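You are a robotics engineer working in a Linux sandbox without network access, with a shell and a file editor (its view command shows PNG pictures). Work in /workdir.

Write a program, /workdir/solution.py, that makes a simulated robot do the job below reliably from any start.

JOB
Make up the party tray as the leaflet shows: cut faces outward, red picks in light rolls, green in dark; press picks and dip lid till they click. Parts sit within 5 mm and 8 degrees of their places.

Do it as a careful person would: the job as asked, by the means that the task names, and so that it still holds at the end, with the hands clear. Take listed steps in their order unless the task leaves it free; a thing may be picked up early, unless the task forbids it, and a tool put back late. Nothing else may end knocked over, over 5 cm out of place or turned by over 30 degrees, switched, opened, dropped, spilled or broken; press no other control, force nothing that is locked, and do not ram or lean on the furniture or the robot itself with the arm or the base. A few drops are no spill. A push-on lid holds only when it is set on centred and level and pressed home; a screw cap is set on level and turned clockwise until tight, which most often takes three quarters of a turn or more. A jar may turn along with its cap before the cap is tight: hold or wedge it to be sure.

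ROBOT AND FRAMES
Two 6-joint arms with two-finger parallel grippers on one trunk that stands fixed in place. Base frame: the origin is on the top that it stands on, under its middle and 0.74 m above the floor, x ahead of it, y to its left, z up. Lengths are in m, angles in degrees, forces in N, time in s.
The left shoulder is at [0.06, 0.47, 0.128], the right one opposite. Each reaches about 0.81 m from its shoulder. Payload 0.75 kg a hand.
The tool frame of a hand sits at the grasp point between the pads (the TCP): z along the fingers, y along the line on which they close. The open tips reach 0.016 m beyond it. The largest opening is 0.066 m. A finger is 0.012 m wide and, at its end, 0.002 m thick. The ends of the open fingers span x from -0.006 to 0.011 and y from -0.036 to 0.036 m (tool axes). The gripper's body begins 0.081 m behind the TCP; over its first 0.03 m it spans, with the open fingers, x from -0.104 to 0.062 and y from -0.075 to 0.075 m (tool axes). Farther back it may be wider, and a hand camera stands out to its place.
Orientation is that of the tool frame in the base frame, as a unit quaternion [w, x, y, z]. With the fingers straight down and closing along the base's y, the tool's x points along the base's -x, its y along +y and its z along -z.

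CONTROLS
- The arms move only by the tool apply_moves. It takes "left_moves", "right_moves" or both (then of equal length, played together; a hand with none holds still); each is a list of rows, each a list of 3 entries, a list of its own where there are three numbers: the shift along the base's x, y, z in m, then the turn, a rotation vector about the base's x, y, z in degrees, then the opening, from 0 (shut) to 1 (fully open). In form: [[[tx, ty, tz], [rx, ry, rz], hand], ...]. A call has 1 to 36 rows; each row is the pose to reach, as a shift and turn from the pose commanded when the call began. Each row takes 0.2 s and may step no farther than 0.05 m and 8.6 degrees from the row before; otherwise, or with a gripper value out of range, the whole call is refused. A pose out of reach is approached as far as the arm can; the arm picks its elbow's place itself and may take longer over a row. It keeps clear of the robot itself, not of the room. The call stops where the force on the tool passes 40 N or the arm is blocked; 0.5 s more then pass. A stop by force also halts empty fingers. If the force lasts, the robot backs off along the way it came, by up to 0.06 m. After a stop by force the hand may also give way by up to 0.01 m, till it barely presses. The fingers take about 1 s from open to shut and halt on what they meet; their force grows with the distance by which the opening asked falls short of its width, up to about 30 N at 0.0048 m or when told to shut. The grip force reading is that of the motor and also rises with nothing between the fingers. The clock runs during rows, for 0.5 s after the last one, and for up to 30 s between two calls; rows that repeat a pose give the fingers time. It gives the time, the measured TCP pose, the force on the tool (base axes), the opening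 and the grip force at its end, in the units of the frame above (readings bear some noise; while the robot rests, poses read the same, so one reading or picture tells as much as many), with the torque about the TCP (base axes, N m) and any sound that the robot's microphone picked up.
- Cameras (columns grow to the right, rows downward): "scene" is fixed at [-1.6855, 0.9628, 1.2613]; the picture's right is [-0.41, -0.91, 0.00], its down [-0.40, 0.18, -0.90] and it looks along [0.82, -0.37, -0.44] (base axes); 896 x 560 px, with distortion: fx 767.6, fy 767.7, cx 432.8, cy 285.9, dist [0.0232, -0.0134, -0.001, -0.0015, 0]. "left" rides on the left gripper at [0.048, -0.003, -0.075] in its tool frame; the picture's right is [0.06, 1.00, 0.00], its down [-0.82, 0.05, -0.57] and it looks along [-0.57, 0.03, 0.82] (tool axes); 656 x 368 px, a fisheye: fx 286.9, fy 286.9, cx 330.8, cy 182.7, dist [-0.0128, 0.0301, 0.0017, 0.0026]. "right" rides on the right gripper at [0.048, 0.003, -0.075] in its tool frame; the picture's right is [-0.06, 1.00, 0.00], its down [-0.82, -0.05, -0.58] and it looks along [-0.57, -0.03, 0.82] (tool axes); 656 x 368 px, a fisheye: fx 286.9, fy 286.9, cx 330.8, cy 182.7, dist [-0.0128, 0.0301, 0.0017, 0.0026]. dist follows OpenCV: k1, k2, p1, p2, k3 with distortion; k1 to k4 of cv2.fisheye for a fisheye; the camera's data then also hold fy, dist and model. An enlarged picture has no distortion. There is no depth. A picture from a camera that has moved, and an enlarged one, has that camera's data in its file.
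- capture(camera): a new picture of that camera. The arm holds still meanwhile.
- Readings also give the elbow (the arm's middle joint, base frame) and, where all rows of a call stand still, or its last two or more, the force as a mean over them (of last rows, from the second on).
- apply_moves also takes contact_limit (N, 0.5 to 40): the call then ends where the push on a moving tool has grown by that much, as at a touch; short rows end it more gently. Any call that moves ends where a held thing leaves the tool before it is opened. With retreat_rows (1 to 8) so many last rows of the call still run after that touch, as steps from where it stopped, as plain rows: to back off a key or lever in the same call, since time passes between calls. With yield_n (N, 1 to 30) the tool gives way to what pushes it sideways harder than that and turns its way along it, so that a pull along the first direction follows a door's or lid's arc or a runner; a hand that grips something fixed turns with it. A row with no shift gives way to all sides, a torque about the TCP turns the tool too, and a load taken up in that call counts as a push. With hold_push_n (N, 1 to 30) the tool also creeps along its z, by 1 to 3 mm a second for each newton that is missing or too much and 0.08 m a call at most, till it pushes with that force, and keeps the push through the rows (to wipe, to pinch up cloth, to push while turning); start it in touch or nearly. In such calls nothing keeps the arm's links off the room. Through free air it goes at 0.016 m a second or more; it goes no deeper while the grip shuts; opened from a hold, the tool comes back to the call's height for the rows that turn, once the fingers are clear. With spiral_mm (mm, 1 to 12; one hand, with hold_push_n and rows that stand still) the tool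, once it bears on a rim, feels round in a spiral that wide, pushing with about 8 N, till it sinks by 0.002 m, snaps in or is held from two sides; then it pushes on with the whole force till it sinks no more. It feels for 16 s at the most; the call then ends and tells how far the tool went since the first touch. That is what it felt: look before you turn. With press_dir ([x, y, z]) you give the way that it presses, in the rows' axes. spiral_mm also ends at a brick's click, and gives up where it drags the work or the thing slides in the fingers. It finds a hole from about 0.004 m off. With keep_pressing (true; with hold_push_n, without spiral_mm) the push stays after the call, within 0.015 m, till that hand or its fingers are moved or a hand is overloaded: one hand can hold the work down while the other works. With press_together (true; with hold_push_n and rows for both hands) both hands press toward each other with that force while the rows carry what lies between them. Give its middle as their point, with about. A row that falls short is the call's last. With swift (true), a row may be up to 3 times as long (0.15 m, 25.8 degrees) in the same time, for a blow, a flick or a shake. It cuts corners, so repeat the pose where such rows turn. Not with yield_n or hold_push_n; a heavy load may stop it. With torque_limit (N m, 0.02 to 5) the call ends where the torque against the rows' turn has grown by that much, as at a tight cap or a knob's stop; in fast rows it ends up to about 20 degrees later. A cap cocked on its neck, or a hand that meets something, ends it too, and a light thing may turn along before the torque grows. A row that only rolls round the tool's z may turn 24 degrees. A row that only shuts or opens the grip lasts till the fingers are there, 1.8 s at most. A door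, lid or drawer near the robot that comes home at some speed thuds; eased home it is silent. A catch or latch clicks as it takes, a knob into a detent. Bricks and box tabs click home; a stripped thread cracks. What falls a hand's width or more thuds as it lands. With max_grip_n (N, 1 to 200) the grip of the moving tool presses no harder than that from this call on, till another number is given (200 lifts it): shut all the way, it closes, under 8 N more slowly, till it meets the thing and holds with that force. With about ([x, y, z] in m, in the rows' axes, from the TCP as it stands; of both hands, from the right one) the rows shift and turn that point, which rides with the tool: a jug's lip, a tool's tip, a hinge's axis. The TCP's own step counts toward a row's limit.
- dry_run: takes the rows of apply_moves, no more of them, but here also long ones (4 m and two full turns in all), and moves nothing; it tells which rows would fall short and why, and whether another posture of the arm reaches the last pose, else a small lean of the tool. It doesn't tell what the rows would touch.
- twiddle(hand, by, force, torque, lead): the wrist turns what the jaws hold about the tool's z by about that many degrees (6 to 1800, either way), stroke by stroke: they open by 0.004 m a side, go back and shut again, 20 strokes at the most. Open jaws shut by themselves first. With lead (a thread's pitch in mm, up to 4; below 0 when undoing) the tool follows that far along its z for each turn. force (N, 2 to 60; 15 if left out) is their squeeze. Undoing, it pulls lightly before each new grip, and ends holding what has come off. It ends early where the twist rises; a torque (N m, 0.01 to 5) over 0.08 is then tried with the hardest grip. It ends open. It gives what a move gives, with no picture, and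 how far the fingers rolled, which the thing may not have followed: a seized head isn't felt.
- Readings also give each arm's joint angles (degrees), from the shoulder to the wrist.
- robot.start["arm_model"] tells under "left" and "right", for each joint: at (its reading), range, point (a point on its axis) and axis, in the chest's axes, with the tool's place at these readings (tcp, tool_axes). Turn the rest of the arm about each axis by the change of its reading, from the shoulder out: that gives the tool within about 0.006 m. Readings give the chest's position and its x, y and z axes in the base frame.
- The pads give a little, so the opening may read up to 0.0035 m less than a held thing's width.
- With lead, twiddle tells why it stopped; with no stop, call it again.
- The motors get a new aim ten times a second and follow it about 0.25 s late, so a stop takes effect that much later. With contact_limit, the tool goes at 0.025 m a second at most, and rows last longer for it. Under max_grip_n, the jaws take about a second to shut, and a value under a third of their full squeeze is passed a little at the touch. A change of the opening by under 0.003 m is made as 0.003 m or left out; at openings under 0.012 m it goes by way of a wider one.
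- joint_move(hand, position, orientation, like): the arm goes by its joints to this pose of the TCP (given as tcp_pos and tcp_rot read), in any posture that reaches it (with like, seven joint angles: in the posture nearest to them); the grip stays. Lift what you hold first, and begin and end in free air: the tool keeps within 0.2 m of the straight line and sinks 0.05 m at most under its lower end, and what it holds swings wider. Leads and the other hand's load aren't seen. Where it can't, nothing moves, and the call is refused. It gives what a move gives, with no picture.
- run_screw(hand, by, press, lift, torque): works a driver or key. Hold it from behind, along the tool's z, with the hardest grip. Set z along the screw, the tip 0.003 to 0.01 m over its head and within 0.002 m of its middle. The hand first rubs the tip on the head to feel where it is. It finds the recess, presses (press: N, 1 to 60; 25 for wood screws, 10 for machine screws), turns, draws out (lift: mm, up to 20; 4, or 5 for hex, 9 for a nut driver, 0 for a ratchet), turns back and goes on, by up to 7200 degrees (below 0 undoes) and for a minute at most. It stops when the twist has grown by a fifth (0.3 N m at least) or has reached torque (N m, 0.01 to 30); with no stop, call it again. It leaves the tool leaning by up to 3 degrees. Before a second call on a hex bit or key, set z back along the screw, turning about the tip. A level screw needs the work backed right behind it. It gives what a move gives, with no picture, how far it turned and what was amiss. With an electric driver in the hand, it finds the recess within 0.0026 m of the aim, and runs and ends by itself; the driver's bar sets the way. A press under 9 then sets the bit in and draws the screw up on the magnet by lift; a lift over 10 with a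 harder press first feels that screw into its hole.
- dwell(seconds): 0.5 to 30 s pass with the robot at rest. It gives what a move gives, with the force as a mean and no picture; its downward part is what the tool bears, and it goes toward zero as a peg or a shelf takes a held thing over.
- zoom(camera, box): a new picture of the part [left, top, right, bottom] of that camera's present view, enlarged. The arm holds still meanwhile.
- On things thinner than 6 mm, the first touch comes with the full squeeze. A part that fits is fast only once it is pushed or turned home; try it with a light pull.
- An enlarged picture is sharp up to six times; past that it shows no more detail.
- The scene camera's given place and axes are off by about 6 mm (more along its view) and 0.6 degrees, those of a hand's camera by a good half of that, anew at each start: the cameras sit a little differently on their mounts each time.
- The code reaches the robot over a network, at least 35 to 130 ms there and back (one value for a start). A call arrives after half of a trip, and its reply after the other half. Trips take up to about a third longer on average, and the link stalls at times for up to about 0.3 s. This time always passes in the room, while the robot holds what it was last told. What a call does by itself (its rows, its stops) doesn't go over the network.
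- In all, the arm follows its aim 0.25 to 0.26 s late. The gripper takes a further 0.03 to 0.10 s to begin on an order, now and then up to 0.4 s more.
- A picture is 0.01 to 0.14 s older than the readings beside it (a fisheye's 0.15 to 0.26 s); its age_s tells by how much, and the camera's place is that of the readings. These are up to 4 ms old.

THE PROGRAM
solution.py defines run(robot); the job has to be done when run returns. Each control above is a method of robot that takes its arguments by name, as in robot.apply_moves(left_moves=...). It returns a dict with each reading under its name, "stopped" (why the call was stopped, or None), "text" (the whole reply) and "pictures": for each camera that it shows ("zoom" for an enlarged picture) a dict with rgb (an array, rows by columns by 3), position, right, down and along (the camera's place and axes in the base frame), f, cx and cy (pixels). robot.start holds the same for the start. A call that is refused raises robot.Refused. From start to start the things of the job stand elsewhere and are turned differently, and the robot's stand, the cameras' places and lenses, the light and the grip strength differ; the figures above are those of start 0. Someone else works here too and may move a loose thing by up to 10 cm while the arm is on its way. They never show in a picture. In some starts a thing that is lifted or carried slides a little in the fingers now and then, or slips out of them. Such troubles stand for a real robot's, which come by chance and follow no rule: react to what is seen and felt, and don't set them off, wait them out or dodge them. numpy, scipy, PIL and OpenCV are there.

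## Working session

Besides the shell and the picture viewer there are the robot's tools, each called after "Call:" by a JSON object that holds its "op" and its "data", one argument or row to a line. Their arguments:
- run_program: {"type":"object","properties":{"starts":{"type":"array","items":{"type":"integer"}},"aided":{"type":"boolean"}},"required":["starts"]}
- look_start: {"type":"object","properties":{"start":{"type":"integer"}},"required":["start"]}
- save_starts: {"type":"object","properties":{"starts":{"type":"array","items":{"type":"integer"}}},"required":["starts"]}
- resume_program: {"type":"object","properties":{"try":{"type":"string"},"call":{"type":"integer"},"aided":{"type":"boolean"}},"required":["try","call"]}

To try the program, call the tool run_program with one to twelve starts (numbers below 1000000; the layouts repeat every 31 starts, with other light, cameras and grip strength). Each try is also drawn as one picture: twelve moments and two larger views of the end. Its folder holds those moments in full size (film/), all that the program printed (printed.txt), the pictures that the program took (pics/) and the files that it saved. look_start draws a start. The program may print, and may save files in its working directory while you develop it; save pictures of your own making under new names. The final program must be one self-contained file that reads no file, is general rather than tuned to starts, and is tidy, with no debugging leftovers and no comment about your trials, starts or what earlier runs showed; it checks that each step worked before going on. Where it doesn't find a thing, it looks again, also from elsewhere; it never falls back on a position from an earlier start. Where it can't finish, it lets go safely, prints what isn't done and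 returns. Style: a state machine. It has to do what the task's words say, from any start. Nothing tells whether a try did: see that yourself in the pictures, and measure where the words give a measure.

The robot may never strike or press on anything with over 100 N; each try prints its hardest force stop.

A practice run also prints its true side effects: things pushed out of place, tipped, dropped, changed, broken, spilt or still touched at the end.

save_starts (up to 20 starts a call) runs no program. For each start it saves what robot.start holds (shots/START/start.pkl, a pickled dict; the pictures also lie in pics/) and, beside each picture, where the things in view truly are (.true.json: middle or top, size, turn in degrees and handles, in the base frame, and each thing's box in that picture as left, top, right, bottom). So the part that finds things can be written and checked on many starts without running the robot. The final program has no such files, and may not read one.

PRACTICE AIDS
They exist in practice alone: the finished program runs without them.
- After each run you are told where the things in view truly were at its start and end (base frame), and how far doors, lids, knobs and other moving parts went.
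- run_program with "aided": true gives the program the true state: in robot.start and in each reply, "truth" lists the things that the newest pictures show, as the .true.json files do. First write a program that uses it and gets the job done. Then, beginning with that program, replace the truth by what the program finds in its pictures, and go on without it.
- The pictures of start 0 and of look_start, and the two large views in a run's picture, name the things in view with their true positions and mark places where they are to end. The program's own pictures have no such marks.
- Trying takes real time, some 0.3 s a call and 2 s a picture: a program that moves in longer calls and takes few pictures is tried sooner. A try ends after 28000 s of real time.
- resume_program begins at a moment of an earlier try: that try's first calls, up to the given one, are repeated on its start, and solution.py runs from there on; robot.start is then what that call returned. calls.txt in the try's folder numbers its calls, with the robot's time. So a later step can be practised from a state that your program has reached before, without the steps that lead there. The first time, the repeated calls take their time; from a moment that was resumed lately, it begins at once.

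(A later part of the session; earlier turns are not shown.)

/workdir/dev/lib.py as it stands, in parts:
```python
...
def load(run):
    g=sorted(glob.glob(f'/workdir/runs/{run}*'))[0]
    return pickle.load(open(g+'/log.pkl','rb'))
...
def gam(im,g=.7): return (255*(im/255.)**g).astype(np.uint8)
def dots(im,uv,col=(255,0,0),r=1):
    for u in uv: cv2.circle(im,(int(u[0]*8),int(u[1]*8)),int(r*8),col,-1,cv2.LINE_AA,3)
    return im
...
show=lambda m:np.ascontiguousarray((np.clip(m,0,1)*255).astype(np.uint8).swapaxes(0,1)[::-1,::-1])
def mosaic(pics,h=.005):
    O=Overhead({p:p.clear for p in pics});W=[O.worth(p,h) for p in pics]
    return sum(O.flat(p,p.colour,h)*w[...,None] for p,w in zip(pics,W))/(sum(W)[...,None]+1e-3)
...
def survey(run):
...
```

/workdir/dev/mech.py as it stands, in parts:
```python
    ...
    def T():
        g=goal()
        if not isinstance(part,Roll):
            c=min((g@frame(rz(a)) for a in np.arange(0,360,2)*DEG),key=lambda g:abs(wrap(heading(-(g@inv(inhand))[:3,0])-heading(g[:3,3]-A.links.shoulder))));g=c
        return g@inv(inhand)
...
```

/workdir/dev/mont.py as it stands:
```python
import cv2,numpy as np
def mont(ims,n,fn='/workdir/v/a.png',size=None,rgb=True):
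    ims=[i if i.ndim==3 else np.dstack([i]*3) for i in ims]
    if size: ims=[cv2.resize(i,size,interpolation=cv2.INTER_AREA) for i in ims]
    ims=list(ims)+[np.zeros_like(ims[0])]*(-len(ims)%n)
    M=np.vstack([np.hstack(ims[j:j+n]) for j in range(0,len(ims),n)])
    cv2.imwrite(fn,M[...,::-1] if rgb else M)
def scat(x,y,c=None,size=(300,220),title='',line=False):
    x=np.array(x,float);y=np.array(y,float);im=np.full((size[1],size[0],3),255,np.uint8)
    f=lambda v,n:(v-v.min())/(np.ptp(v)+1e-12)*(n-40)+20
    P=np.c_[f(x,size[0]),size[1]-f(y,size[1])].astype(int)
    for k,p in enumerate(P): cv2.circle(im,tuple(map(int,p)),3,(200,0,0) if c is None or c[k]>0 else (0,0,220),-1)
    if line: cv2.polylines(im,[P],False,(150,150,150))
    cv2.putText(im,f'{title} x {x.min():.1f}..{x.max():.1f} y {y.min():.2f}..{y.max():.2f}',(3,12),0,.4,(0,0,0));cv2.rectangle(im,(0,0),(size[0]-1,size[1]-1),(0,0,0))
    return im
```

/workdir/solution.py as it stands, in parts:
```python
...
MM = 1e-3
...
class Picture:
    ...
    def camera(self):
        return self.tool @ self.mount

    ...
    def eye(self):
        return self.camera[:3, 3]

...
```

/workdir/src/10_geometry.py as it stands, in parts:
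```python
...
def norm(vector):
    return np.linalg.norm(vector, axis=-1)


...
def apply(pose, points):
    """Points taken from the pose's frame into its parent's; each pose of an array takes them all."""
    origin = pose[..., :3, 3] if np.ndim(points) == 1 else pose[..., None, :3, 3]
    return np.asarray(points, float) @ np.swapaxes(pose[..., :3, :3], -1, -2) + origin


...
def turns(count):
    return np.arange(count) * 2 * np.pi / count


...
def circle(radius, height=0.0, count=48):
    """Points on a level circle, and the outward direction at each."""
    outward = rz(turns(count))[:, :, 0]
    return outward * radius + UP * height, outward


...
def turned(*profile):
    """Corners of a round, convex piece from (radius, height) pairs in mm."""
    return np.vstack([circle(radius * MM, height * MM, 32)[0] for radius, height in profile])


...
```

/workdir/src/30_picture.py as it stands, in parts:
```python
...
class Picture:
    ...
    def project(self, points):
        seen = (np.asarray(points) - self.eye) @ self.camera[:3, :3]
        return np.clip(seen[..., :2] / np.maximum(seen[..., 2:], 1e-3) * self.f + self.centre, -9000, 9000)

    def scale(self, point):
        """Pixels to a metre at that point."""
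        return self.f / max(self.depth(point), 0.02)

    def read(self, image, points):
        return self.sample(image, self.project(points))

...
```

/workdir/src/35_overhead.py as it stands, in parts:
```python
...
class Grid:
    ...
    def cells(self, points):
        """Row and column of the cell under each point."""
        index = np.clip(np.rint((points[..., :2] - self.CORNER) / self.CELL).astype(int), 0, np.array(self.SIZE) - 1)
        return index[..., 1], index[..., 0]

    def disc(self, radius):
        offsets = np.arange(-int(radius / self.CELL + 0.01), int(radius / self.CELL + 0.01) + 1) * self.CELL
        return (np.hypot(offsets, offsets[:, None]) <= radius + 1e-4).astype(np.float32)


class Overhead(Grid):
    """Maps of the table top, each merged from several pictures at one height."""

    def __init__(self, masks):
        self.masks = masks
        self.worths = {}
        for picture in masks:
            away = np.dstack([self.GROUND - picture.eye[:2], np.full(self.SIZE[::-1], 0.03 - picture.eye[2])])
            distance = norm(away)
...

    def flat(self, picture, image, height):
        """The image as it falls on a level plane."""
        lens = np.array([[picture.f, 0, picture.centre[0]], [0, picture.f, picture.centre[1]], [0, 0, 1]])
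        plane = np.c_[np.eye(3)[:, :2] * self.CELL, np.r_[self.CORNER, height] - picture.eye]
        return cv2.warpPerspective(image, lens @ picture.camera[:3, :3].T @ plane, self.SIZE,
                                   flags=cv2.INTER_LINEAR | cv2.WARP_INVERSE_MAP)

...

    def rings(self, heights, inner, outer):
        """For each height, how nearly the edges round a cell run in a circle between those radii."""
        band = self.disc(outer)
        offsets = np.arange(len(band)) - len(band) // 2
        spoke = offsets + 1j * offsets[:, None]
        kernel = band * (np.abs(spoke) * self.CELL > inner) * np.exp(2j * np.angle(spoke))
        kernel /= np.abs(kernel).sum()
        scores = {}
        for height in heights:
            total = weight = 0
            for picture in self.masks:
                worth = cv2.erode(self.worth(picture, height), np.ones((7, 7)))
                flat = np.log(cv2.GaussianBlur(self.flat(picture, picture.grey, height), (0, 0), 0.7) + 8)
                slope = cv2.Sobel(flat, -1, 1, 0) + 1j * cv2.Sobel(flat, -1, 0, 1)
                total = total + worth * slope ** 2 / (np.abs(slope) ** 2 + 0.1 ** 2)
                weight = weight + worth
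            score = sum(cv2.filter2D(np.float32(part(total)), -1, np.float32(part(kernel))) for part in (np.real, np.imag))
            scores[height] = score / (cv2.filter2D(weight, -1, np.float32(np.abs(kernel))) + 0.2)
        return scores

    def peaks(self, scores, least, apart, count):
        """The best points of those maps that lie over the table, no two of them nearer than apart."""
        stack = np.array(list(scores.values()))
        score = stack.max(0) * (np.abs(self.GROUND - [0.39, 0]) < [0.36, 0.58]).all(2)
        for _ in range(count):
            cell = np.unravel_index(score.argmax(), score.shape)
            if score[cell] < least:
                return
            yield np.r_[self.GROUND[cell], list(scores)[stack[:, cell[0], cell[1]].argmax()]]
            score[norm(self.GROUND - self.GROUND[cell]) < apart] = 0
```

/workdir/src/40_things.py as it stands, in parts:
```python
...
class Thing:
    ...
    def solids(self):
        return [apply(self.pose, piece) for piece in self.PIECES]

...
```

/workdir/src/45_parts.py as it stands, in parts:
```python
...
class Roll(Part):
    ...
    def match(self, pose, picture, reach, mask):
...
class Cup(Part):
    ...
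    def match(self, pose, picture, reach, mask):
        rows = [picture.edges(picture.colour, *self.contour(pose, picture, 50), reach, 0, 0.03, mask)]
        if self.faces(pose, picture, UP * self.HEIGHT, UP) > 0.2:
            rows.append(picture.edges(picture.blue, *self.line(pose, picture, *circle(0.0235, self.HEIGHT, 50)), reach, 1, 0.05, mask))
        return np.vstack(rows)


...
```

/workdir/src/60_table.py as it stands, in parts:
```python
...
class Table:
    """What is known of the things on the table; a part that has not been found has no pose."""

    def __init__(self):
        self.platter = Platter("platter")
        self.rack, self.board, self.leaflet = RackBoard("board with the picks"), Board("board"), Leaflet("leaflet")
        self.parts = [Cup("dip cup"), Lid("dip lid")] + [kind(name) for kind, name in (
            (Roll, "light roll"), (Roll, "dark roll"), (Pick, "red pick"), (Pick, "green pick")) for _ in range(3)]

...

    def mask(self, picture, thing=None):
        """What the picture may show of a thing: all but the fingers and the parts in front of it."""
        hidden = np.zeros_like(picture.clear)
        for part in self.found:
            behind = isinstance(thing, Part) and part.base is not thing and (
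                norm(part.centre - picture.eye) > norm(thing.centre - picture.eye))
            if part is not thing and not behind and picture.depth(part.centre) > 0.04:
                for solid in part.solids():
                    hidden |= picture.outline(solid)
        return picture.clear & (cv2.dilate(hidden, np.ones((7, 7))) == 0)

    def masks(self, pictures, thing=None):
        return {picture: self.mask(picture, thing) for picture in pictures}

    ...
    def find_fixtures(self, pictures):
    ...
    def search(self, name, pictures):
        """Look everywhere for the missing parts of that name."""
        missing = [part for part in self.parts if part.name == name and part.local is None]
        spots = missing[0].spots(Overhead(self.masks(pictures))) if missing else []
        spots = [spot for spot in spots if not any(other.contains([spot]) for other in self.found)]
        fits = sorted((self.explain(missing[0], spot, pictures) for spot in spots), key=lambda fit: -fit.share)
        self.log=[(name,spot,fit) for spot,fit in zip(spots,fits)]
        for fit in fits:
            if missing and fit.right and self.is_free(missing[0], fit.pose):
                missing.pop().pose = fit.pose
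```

View /workdir/v/lay.png

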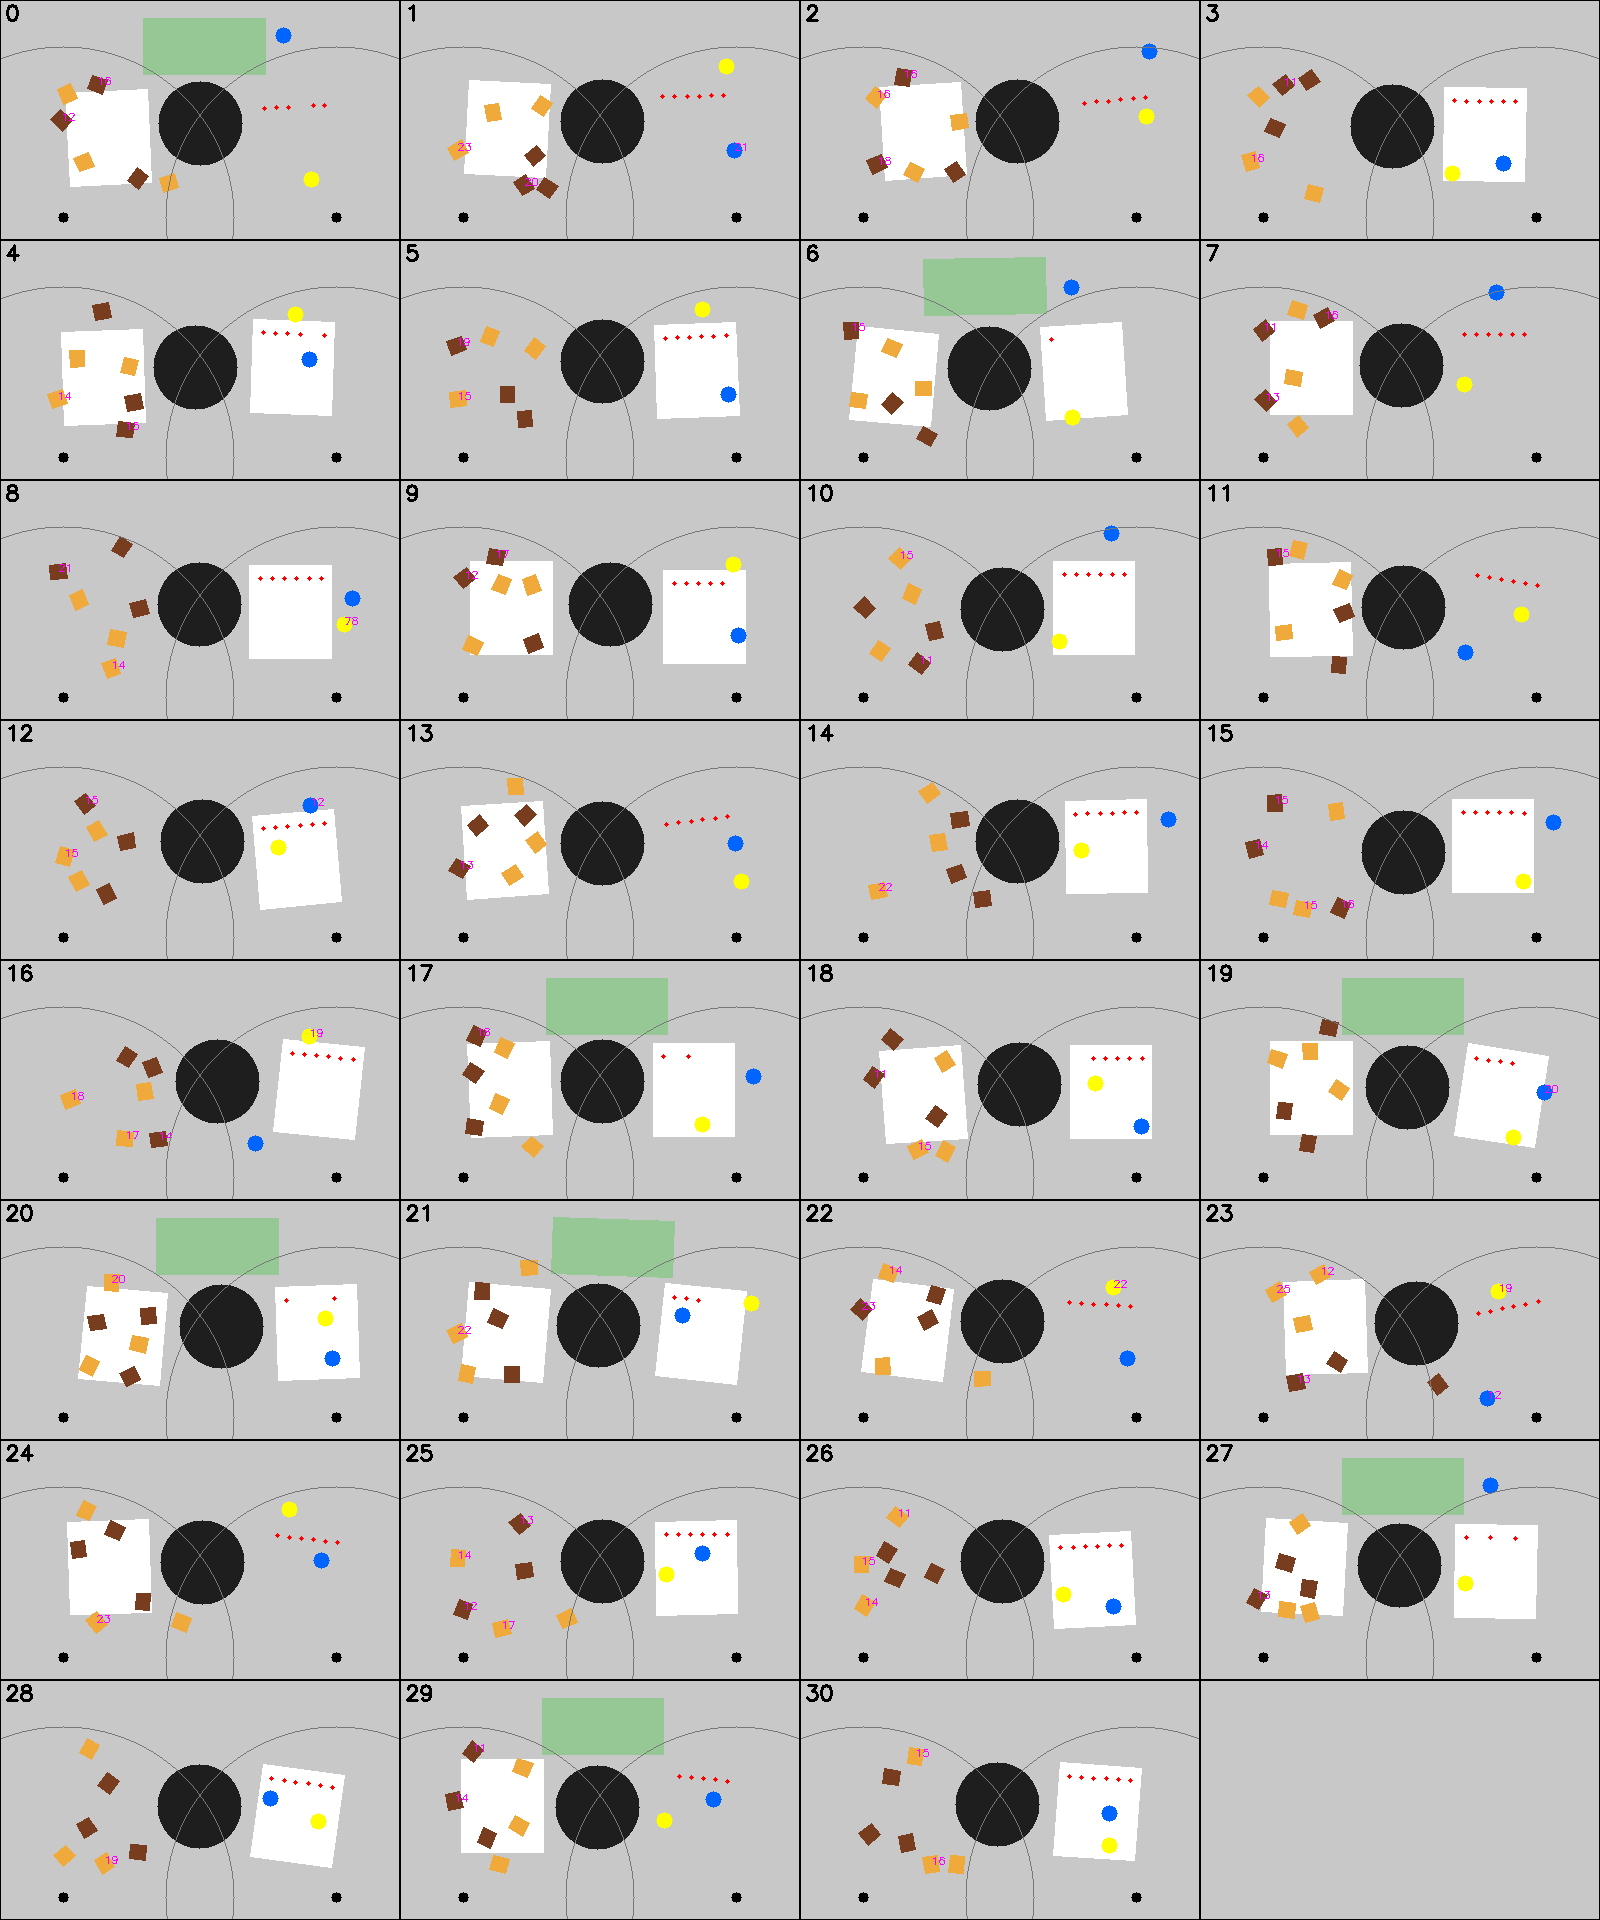

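```bash
cd /workdir && cat > dev/t5.py <<'EOF'
exec(open('/workdir/dev/lib.py').read())
exec(open('/workdir/dev/t4.py').read().split("if __name__")[0].split('\n',1)[1])
# cache the tables with picks and rolls found
for i in map(int,sys.argv[1:]):
    arms,pics,pl=survey(f'013_start{i}');T=Table();T.platter=pl;T.find_fixtures(pics)
    for name in('red pick','green pick','light roll','dark roll'): T.search(name,pics)
    pickle.dump(([p.local for p in T.parts],T.rack.pose,T.board.pose,T.leaflet.pose),open(f'dev/cache/T{i}.pkl','wb'))
    print(i,sum(p.local is not None for p in T.parts))
EOF
export OMP_NUM_THREADS=1 OPENBLAS_NUM_THREADS=1; (python3 dev/t5.py 0 1 6 8 & python3 dev/t5.py 12 16 23 26; wait) 2>&1 | tail -20
```

```text
0 12
1 12
6 12
8 12
12 12
16 12
23 12
26 12
```

```bash
cd /workdir && cat >> dev/lib.py <<'EOF'
def crop(p,part,pose,mask=None,half=.06,size=260):
    im=gam(p.rgb).copy();c=p.project(apply(pose,part.HUB));r=half*p.scale(apply(pose,part.HUB));k=size/(2*r)
    im=cv2.warpAffine(im,np.array([[k,0,size/2-k*c[0]],[0,k,size/2-k*c[1]]]),(size,size),flags=cv2.INTER_CUBIC)
    rows=part.match(pose,p,3*p.f/380,p.clear if mask is None else mask);px=p.project(rows[:,:3]);ok=(rows[:,7]>0)&(np.abs(((px-rows[:,3:5])*rows[:,5:7]).sum(1))<1.6)
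    dots(im,(px[ok]-c)*k+size/2,(0,255,255),1.2);dots(im,(px[~ok]-c)*k+size/2,(255,0,255),1.2);return im
def table(i):
    arms,pics,pl=survey(f'013_start{i}');T=Table();T.platter=pl
    L,T.rack.pose,T.board.pose,T.leaflet.pose=pickle.load(open(f'/workdir/dev/cache/T{i}.pkl','rb'))
    for p,l in zip(T.parts,L): p.local=l
    return arms,pics,T
EOF
cat > dev/t6.py <<'EOF'
exec(open('/workdir/dev/lib.py').read())
ims=[]
for i in map(int,sys.argv[1:]):
    arms,pics,T=table(i);O=Overhead(T.masks(pics))
    m=show(mosaic(pics,.01)/255*1.1)
    r=O.rings([0.006, 0.014, 0.024, 0.036, 0.048], 0.025, 0.032)
    s=show(np.max(list(r.values()),0)*2.5)
    ims+=[m,np.dstack([s]*3)]
mont(ims,2)
EOF
python3 dev/t6.py 0 8 12
```

```text
(no output)
```

View /workdir/v/a.png

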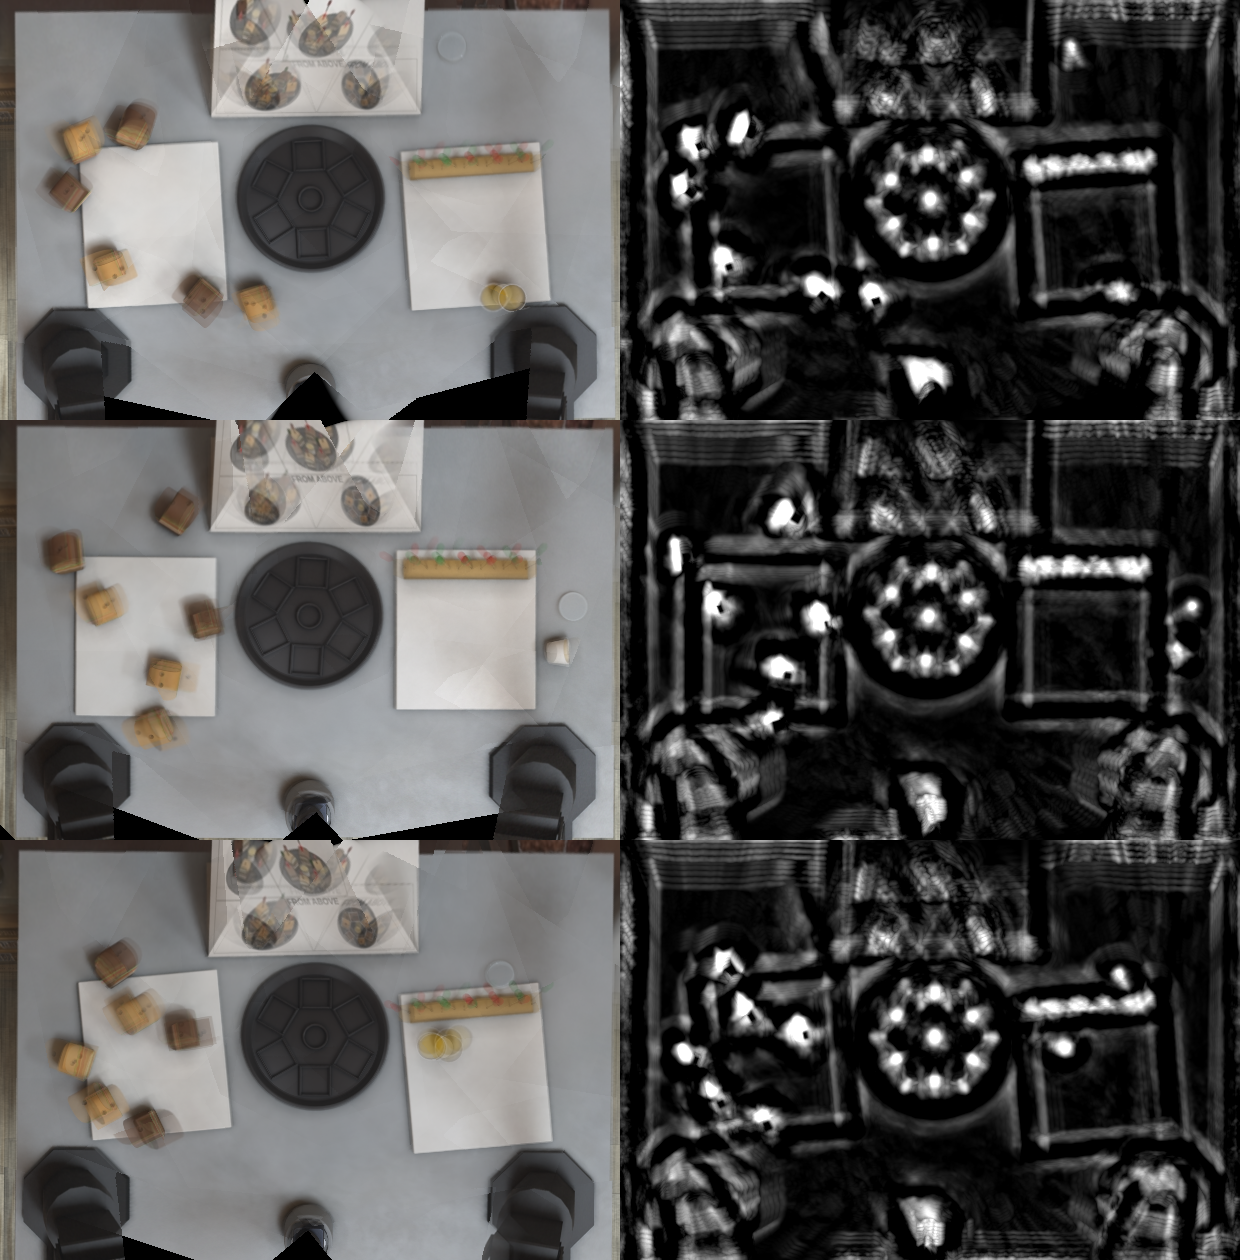

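```bash
cd /workdir && grep -n -B8 -A3 -i "heard" runs/01[5-8]_start3/texts.txt | head -80; grep -h -i "stopped\|stop" runs/01[0-8]_*/texts.txt | sort | uniq -c | sort -rn | head
```

```text
runs/016_start3/texts.txt-70-## 127 apply_moves {'right_moves': (7, [0.0001, -0.0026, -0.0162], 0.0)}
runs/016_start3/texts.txt-71-clock: 228.4
runs/016_start3/texts.txt-72-right_tcp_pos: [0.3724, 0.036, 0.0624]
runs/016_start3/texts.txt-73-right_force: [-7.5, -13.5, 24.6]
runs/016_start3/texts.txt-74-right_wrist_torque: [-0.1, 0.1, -0.01]
runs/016_start3/texts.txt-75-right_gripper_width: 0.0
runs/016_start3/texts.txt-76-right_finger_force: 15.3
runs/016_start3/texts.txt-77-right joints allow a turn about the tool's z of: [170.0, -170.0]
runs/016_start3/texts.txt:78:heard: snap
runs/016_start3/texts.txt-79-## 128 zoom {'camera': 'right', 'box': [150, 0, 510, 200]}
runs/016_start3/texts.txt-80-## 129 apply_moves {'right_moves': (5, [-0.0022, 0.0004, 0.0402], 0.0)}
runs/016_start3/texts.txt-81-clock: 230.4
--
runs/017_start3/texts.txt-200-## 235 apply_moves {'right_moves': (5, [-0.0009, 0.0004, -0.0317], 0.0)}
runs/017_start3/texts.txt-201-clock: 406.5
runs/017_start3/texts.txt-202-right_tcp_pos: [0.3164, 0.1084, 0.1005]
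runs/017_start3/texts.txt-203-right_force: [1.3, 2.0, 10.4]
runs/017_start3/texts.txt-204-right_wrist_torque: [-0.16, 0.12, -0.01]
runs/017_start3/texts.txt-205-right_gripper_width: 0.0116
runs/017_start3/texts.txt-206-right_finger_force: 22.2
runs/017_start3/texts.txt-207-right joints allow a turn about the tool's z of: [170.0, -180.0]
runs/017_start3/texts.txt:208:heard: snap
runs/017_start3/texts.txt-209-## 236 zoom {'camera': 'right', 'box': [150, 0, 510, 200]}
runs/017_start3/texts.txt-210-## 237 apply_moves {'right_moves': (4, [-0.0003, 0.0014, 0.0146], 0.0)}
runs/017_start3/texts.txt-211-clock: 408.4
     52 stops so far: 1, the hardest at 44 N
      1 stopped in row 6 (right hand): the force on the tool passed its limit at 44 N (the readings are from after the stop); the commanded pose is now the measured one
```

```bash
cd /workdir && python3 - <<'EOF'
import re
s=open('src/35_overhead.py').read()
old=s[s.index('class Overhead(Grid):'):s.index('    def flat(self')]
new='''class Relief(Grid):
    """The height of everything on the table, in one map for each of the margins kept round it."""

    MARGINS = np.array([0, 2, 4, 6, 10, 16]) * MM

    def __init__(self, solids):
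        top = np.zeros(self.SIZE[::-1], np.float32)
        for solid in solids:
            window = tuple(slice(index.min(), index.max() + 1) for index in self.cells(solid))
            ground, sides, faces = self.GROUND[window], ConvexHull(solid[:, :2]).equations, ConvexHull(solid).equations
            faces = faces[faces[:, 2] > 0.05]
            inside = (ground @ sides[:, :2].T + sides[:, 2]).max(2) < self.CELL / 4
            height = (-(ground @ faces[:, :2].T + faces[:, 3]) / faces[:, 2]).min(2)
            top[window] = np.maximum(top[window], inside * height)
        self.tops = np.dstack([cv2.dilate(top, np.uint8(self.disc(margin))) for margin in self.MARGINS])

    def room(self, points):
        """How many of the margins each set of points keeps: 0 if a point lies inside something."""
        return (points[..., 2:] > self.tops[self.cells(points)]).all(-2).sum(-1)


class Overhead(Grid):
    """Maps of the table top, each merged from several pictures at one height."""

    def __init__(self, masks, relief):
        self.masks, self.relief = masks, relief
        self.worths = {}
        for picture in masks:
            away = np.dstack([self.GROUND - picture.eye[:2], np.full(self.SIZE[::-1], 0.03 - picture.eye[2])])
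            distance = norm(away)
            fair = np.clip((-away[..., 2] / distance - 0.55) / 0.25, 0, 1) * np.clip((0.7 - distance) / 0.2, 0, 1)
            self.worths[picture] = np.float32(fair * (away @ picture.camera[:3, 2] > 0))

'''
s=s.replace(old,new)
old=s[s.index('    def rings(self'):]
new='''    def rings(self, heights, inner, outer):
        """For each height, how nearly the edges round a cell close to a circle between those radii."""
        band = self.disc(outer)
        offsets = np.arange(len(band)) - len(band) // 2
        spoke = offsets + 1j * offsets[:, None]
        band = band * (np.abs(spoke) * self.CELL > inner) * np.exp(2j * np.angle(spoke))
        arcs = [band * (np.cos(np.angle(spoke) - turn) > np.cos(np.pi / 8)) for turn in turns(8)]
        scores = {}
        for height in heights:
            total = weight = 0
            for picture in self.masks:
                worth = cv2.erode(self.worth(picture, height), np.ones((5, 5)))
                flat = np.log(cv2.GaussianBlur(self.flat(picture, picture.grey, height), (0, 0), 0.7) + 8)
                slope = cv2.Sobel(flat, -1, 1, 0) + 1j * cv2.Sobel(flat, -1, 0, 1)
                total = total + worth * slope ** 2 / (np.abs(slope) ** 2 + 0.1 ** 2)
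                weight = weight + worth
            edges = total / (weight + 0.2)
            along = [sum(cv2.filter2D(np.float32(part(edges)), -1, np.float32(part(arc) / np.abs(arc).sum()))
                         for part in (np.real, np.imag)) for arc in arcs]
            scores[height] = np.sort(along, 0)[:4].mean(0)
        return scores

    def peaks(self, scores, least, radius, count):
        """The best points of those maps where there is room on the table for a thing of that radius."""
        floor = self.relief.tops[..., np.sum(Relief.MARGINS < radius) - 1]
        stack = np.array([score * (floor < height + 0.008) for height, score in scores.items()])
        score = stack.max(0) * (np.abs(self.GROUND - [0.39, 0]) < [0.36, 0.58]).all(2)
        for _ in range(count):
            cell = np.unravel_index(score.argmax(), score.shape)
            if score[cell] < least:
                return
            yield np.r_[self.GROUND[cell], list(scores)[stack[:, cell[0], cell[1]].argmax()]]
            score[norm(self.GROUND - self.GROUND[cell]) < radius + 0.015] = 0


'''
s=s.replace(old,new)
open('src/35_overhead.py','w').write(s)
s=open('src/60_table.py').read()
s=s.replace('''    def mask(self, picture, thing=None):''','''    def relief(self, without=None):
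        """The heights of all things, but for one part and what is stuck in it."""
        things = [self.platter, self.rack, self.board, self.leaflet]
        things += [part for part in self.found if without is None or without not in (part, part.base)]
        return Relief([*self.ROBOT, *(solid for thing in things for solid in thing.solids())])

    def mask(self, picture, thing=None):''')
s=s.replace('''    def __init__(self):
        self.platter =''','''    ROBOT = (turned((55, 0), (55, 900)), *(piece + [0.05, y, 0] for y in (-0.47, 0.47) for piece in (
        turned((115, 0), (115, 25)), turned((80, 0), (80, 200)))))

    def __init__(self):
        self.platter =''')
s=s.replace("Overhead(self.masks(pictures))","Overhead(self.masks(pictures), self.relief())")
open('src/60_table.py','w').write(s)
s=open('dev/lib.py').read().replace("Overhead({p:p.clear for p in pics})","Overhead({p:p.clear for p in pics},None)");open('dev/lib.py','w').write(s)
EOF
cat > dev/t6.py <<'EOF'
exec(open('/workdir/dev/lib.py').read())
ims=[]
for i in map(int,sys.argv[1:]):
    arms,pics,T=table(i);t=time.time();R=T.relief();print(time.time()-t);O=Overhead(T.masks(pics),R)
    r=O.rings([0.006, 0.014, 0.024, 0.036], 0.025, 0.032);print(time.time()-t)
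    s=np.dstack([show(np.max(list(r.values()),0)*4)]*3).copy()
    for k,p in enumerate(O.peaks(r,.02,.025,10)):
        y,x=O.cells(p);cv2.circle(s,(int(619-y),int(419-x)),14,(255,0,0),1);cv2.putText(s,f'{k} {int(p[2]*1e3)}',(int(619-y)+14,int(419-x)),0,.4,(255,255,0))
    ims+=[s]
ims+=[np.dstack([show(R.tops[...,0]*10)]*3)]
mont(ims,3)
EOF
python3 dev/t6.py 0 1 6 8 12 16 23 26
```

```text
0.05318737030029297
1.1195271015167236
0.05291604995727539
1.0618531703948975
0.04478096961975098
1.0590620040893555
0.04548954963684082
1.048414707183838
0.04705643653869629
1.072286605834961
0.04665422439575195
1.075892686843872
0.048426151275634766
1.082906723022461
0.04405403137207031
1.003368854522705
```

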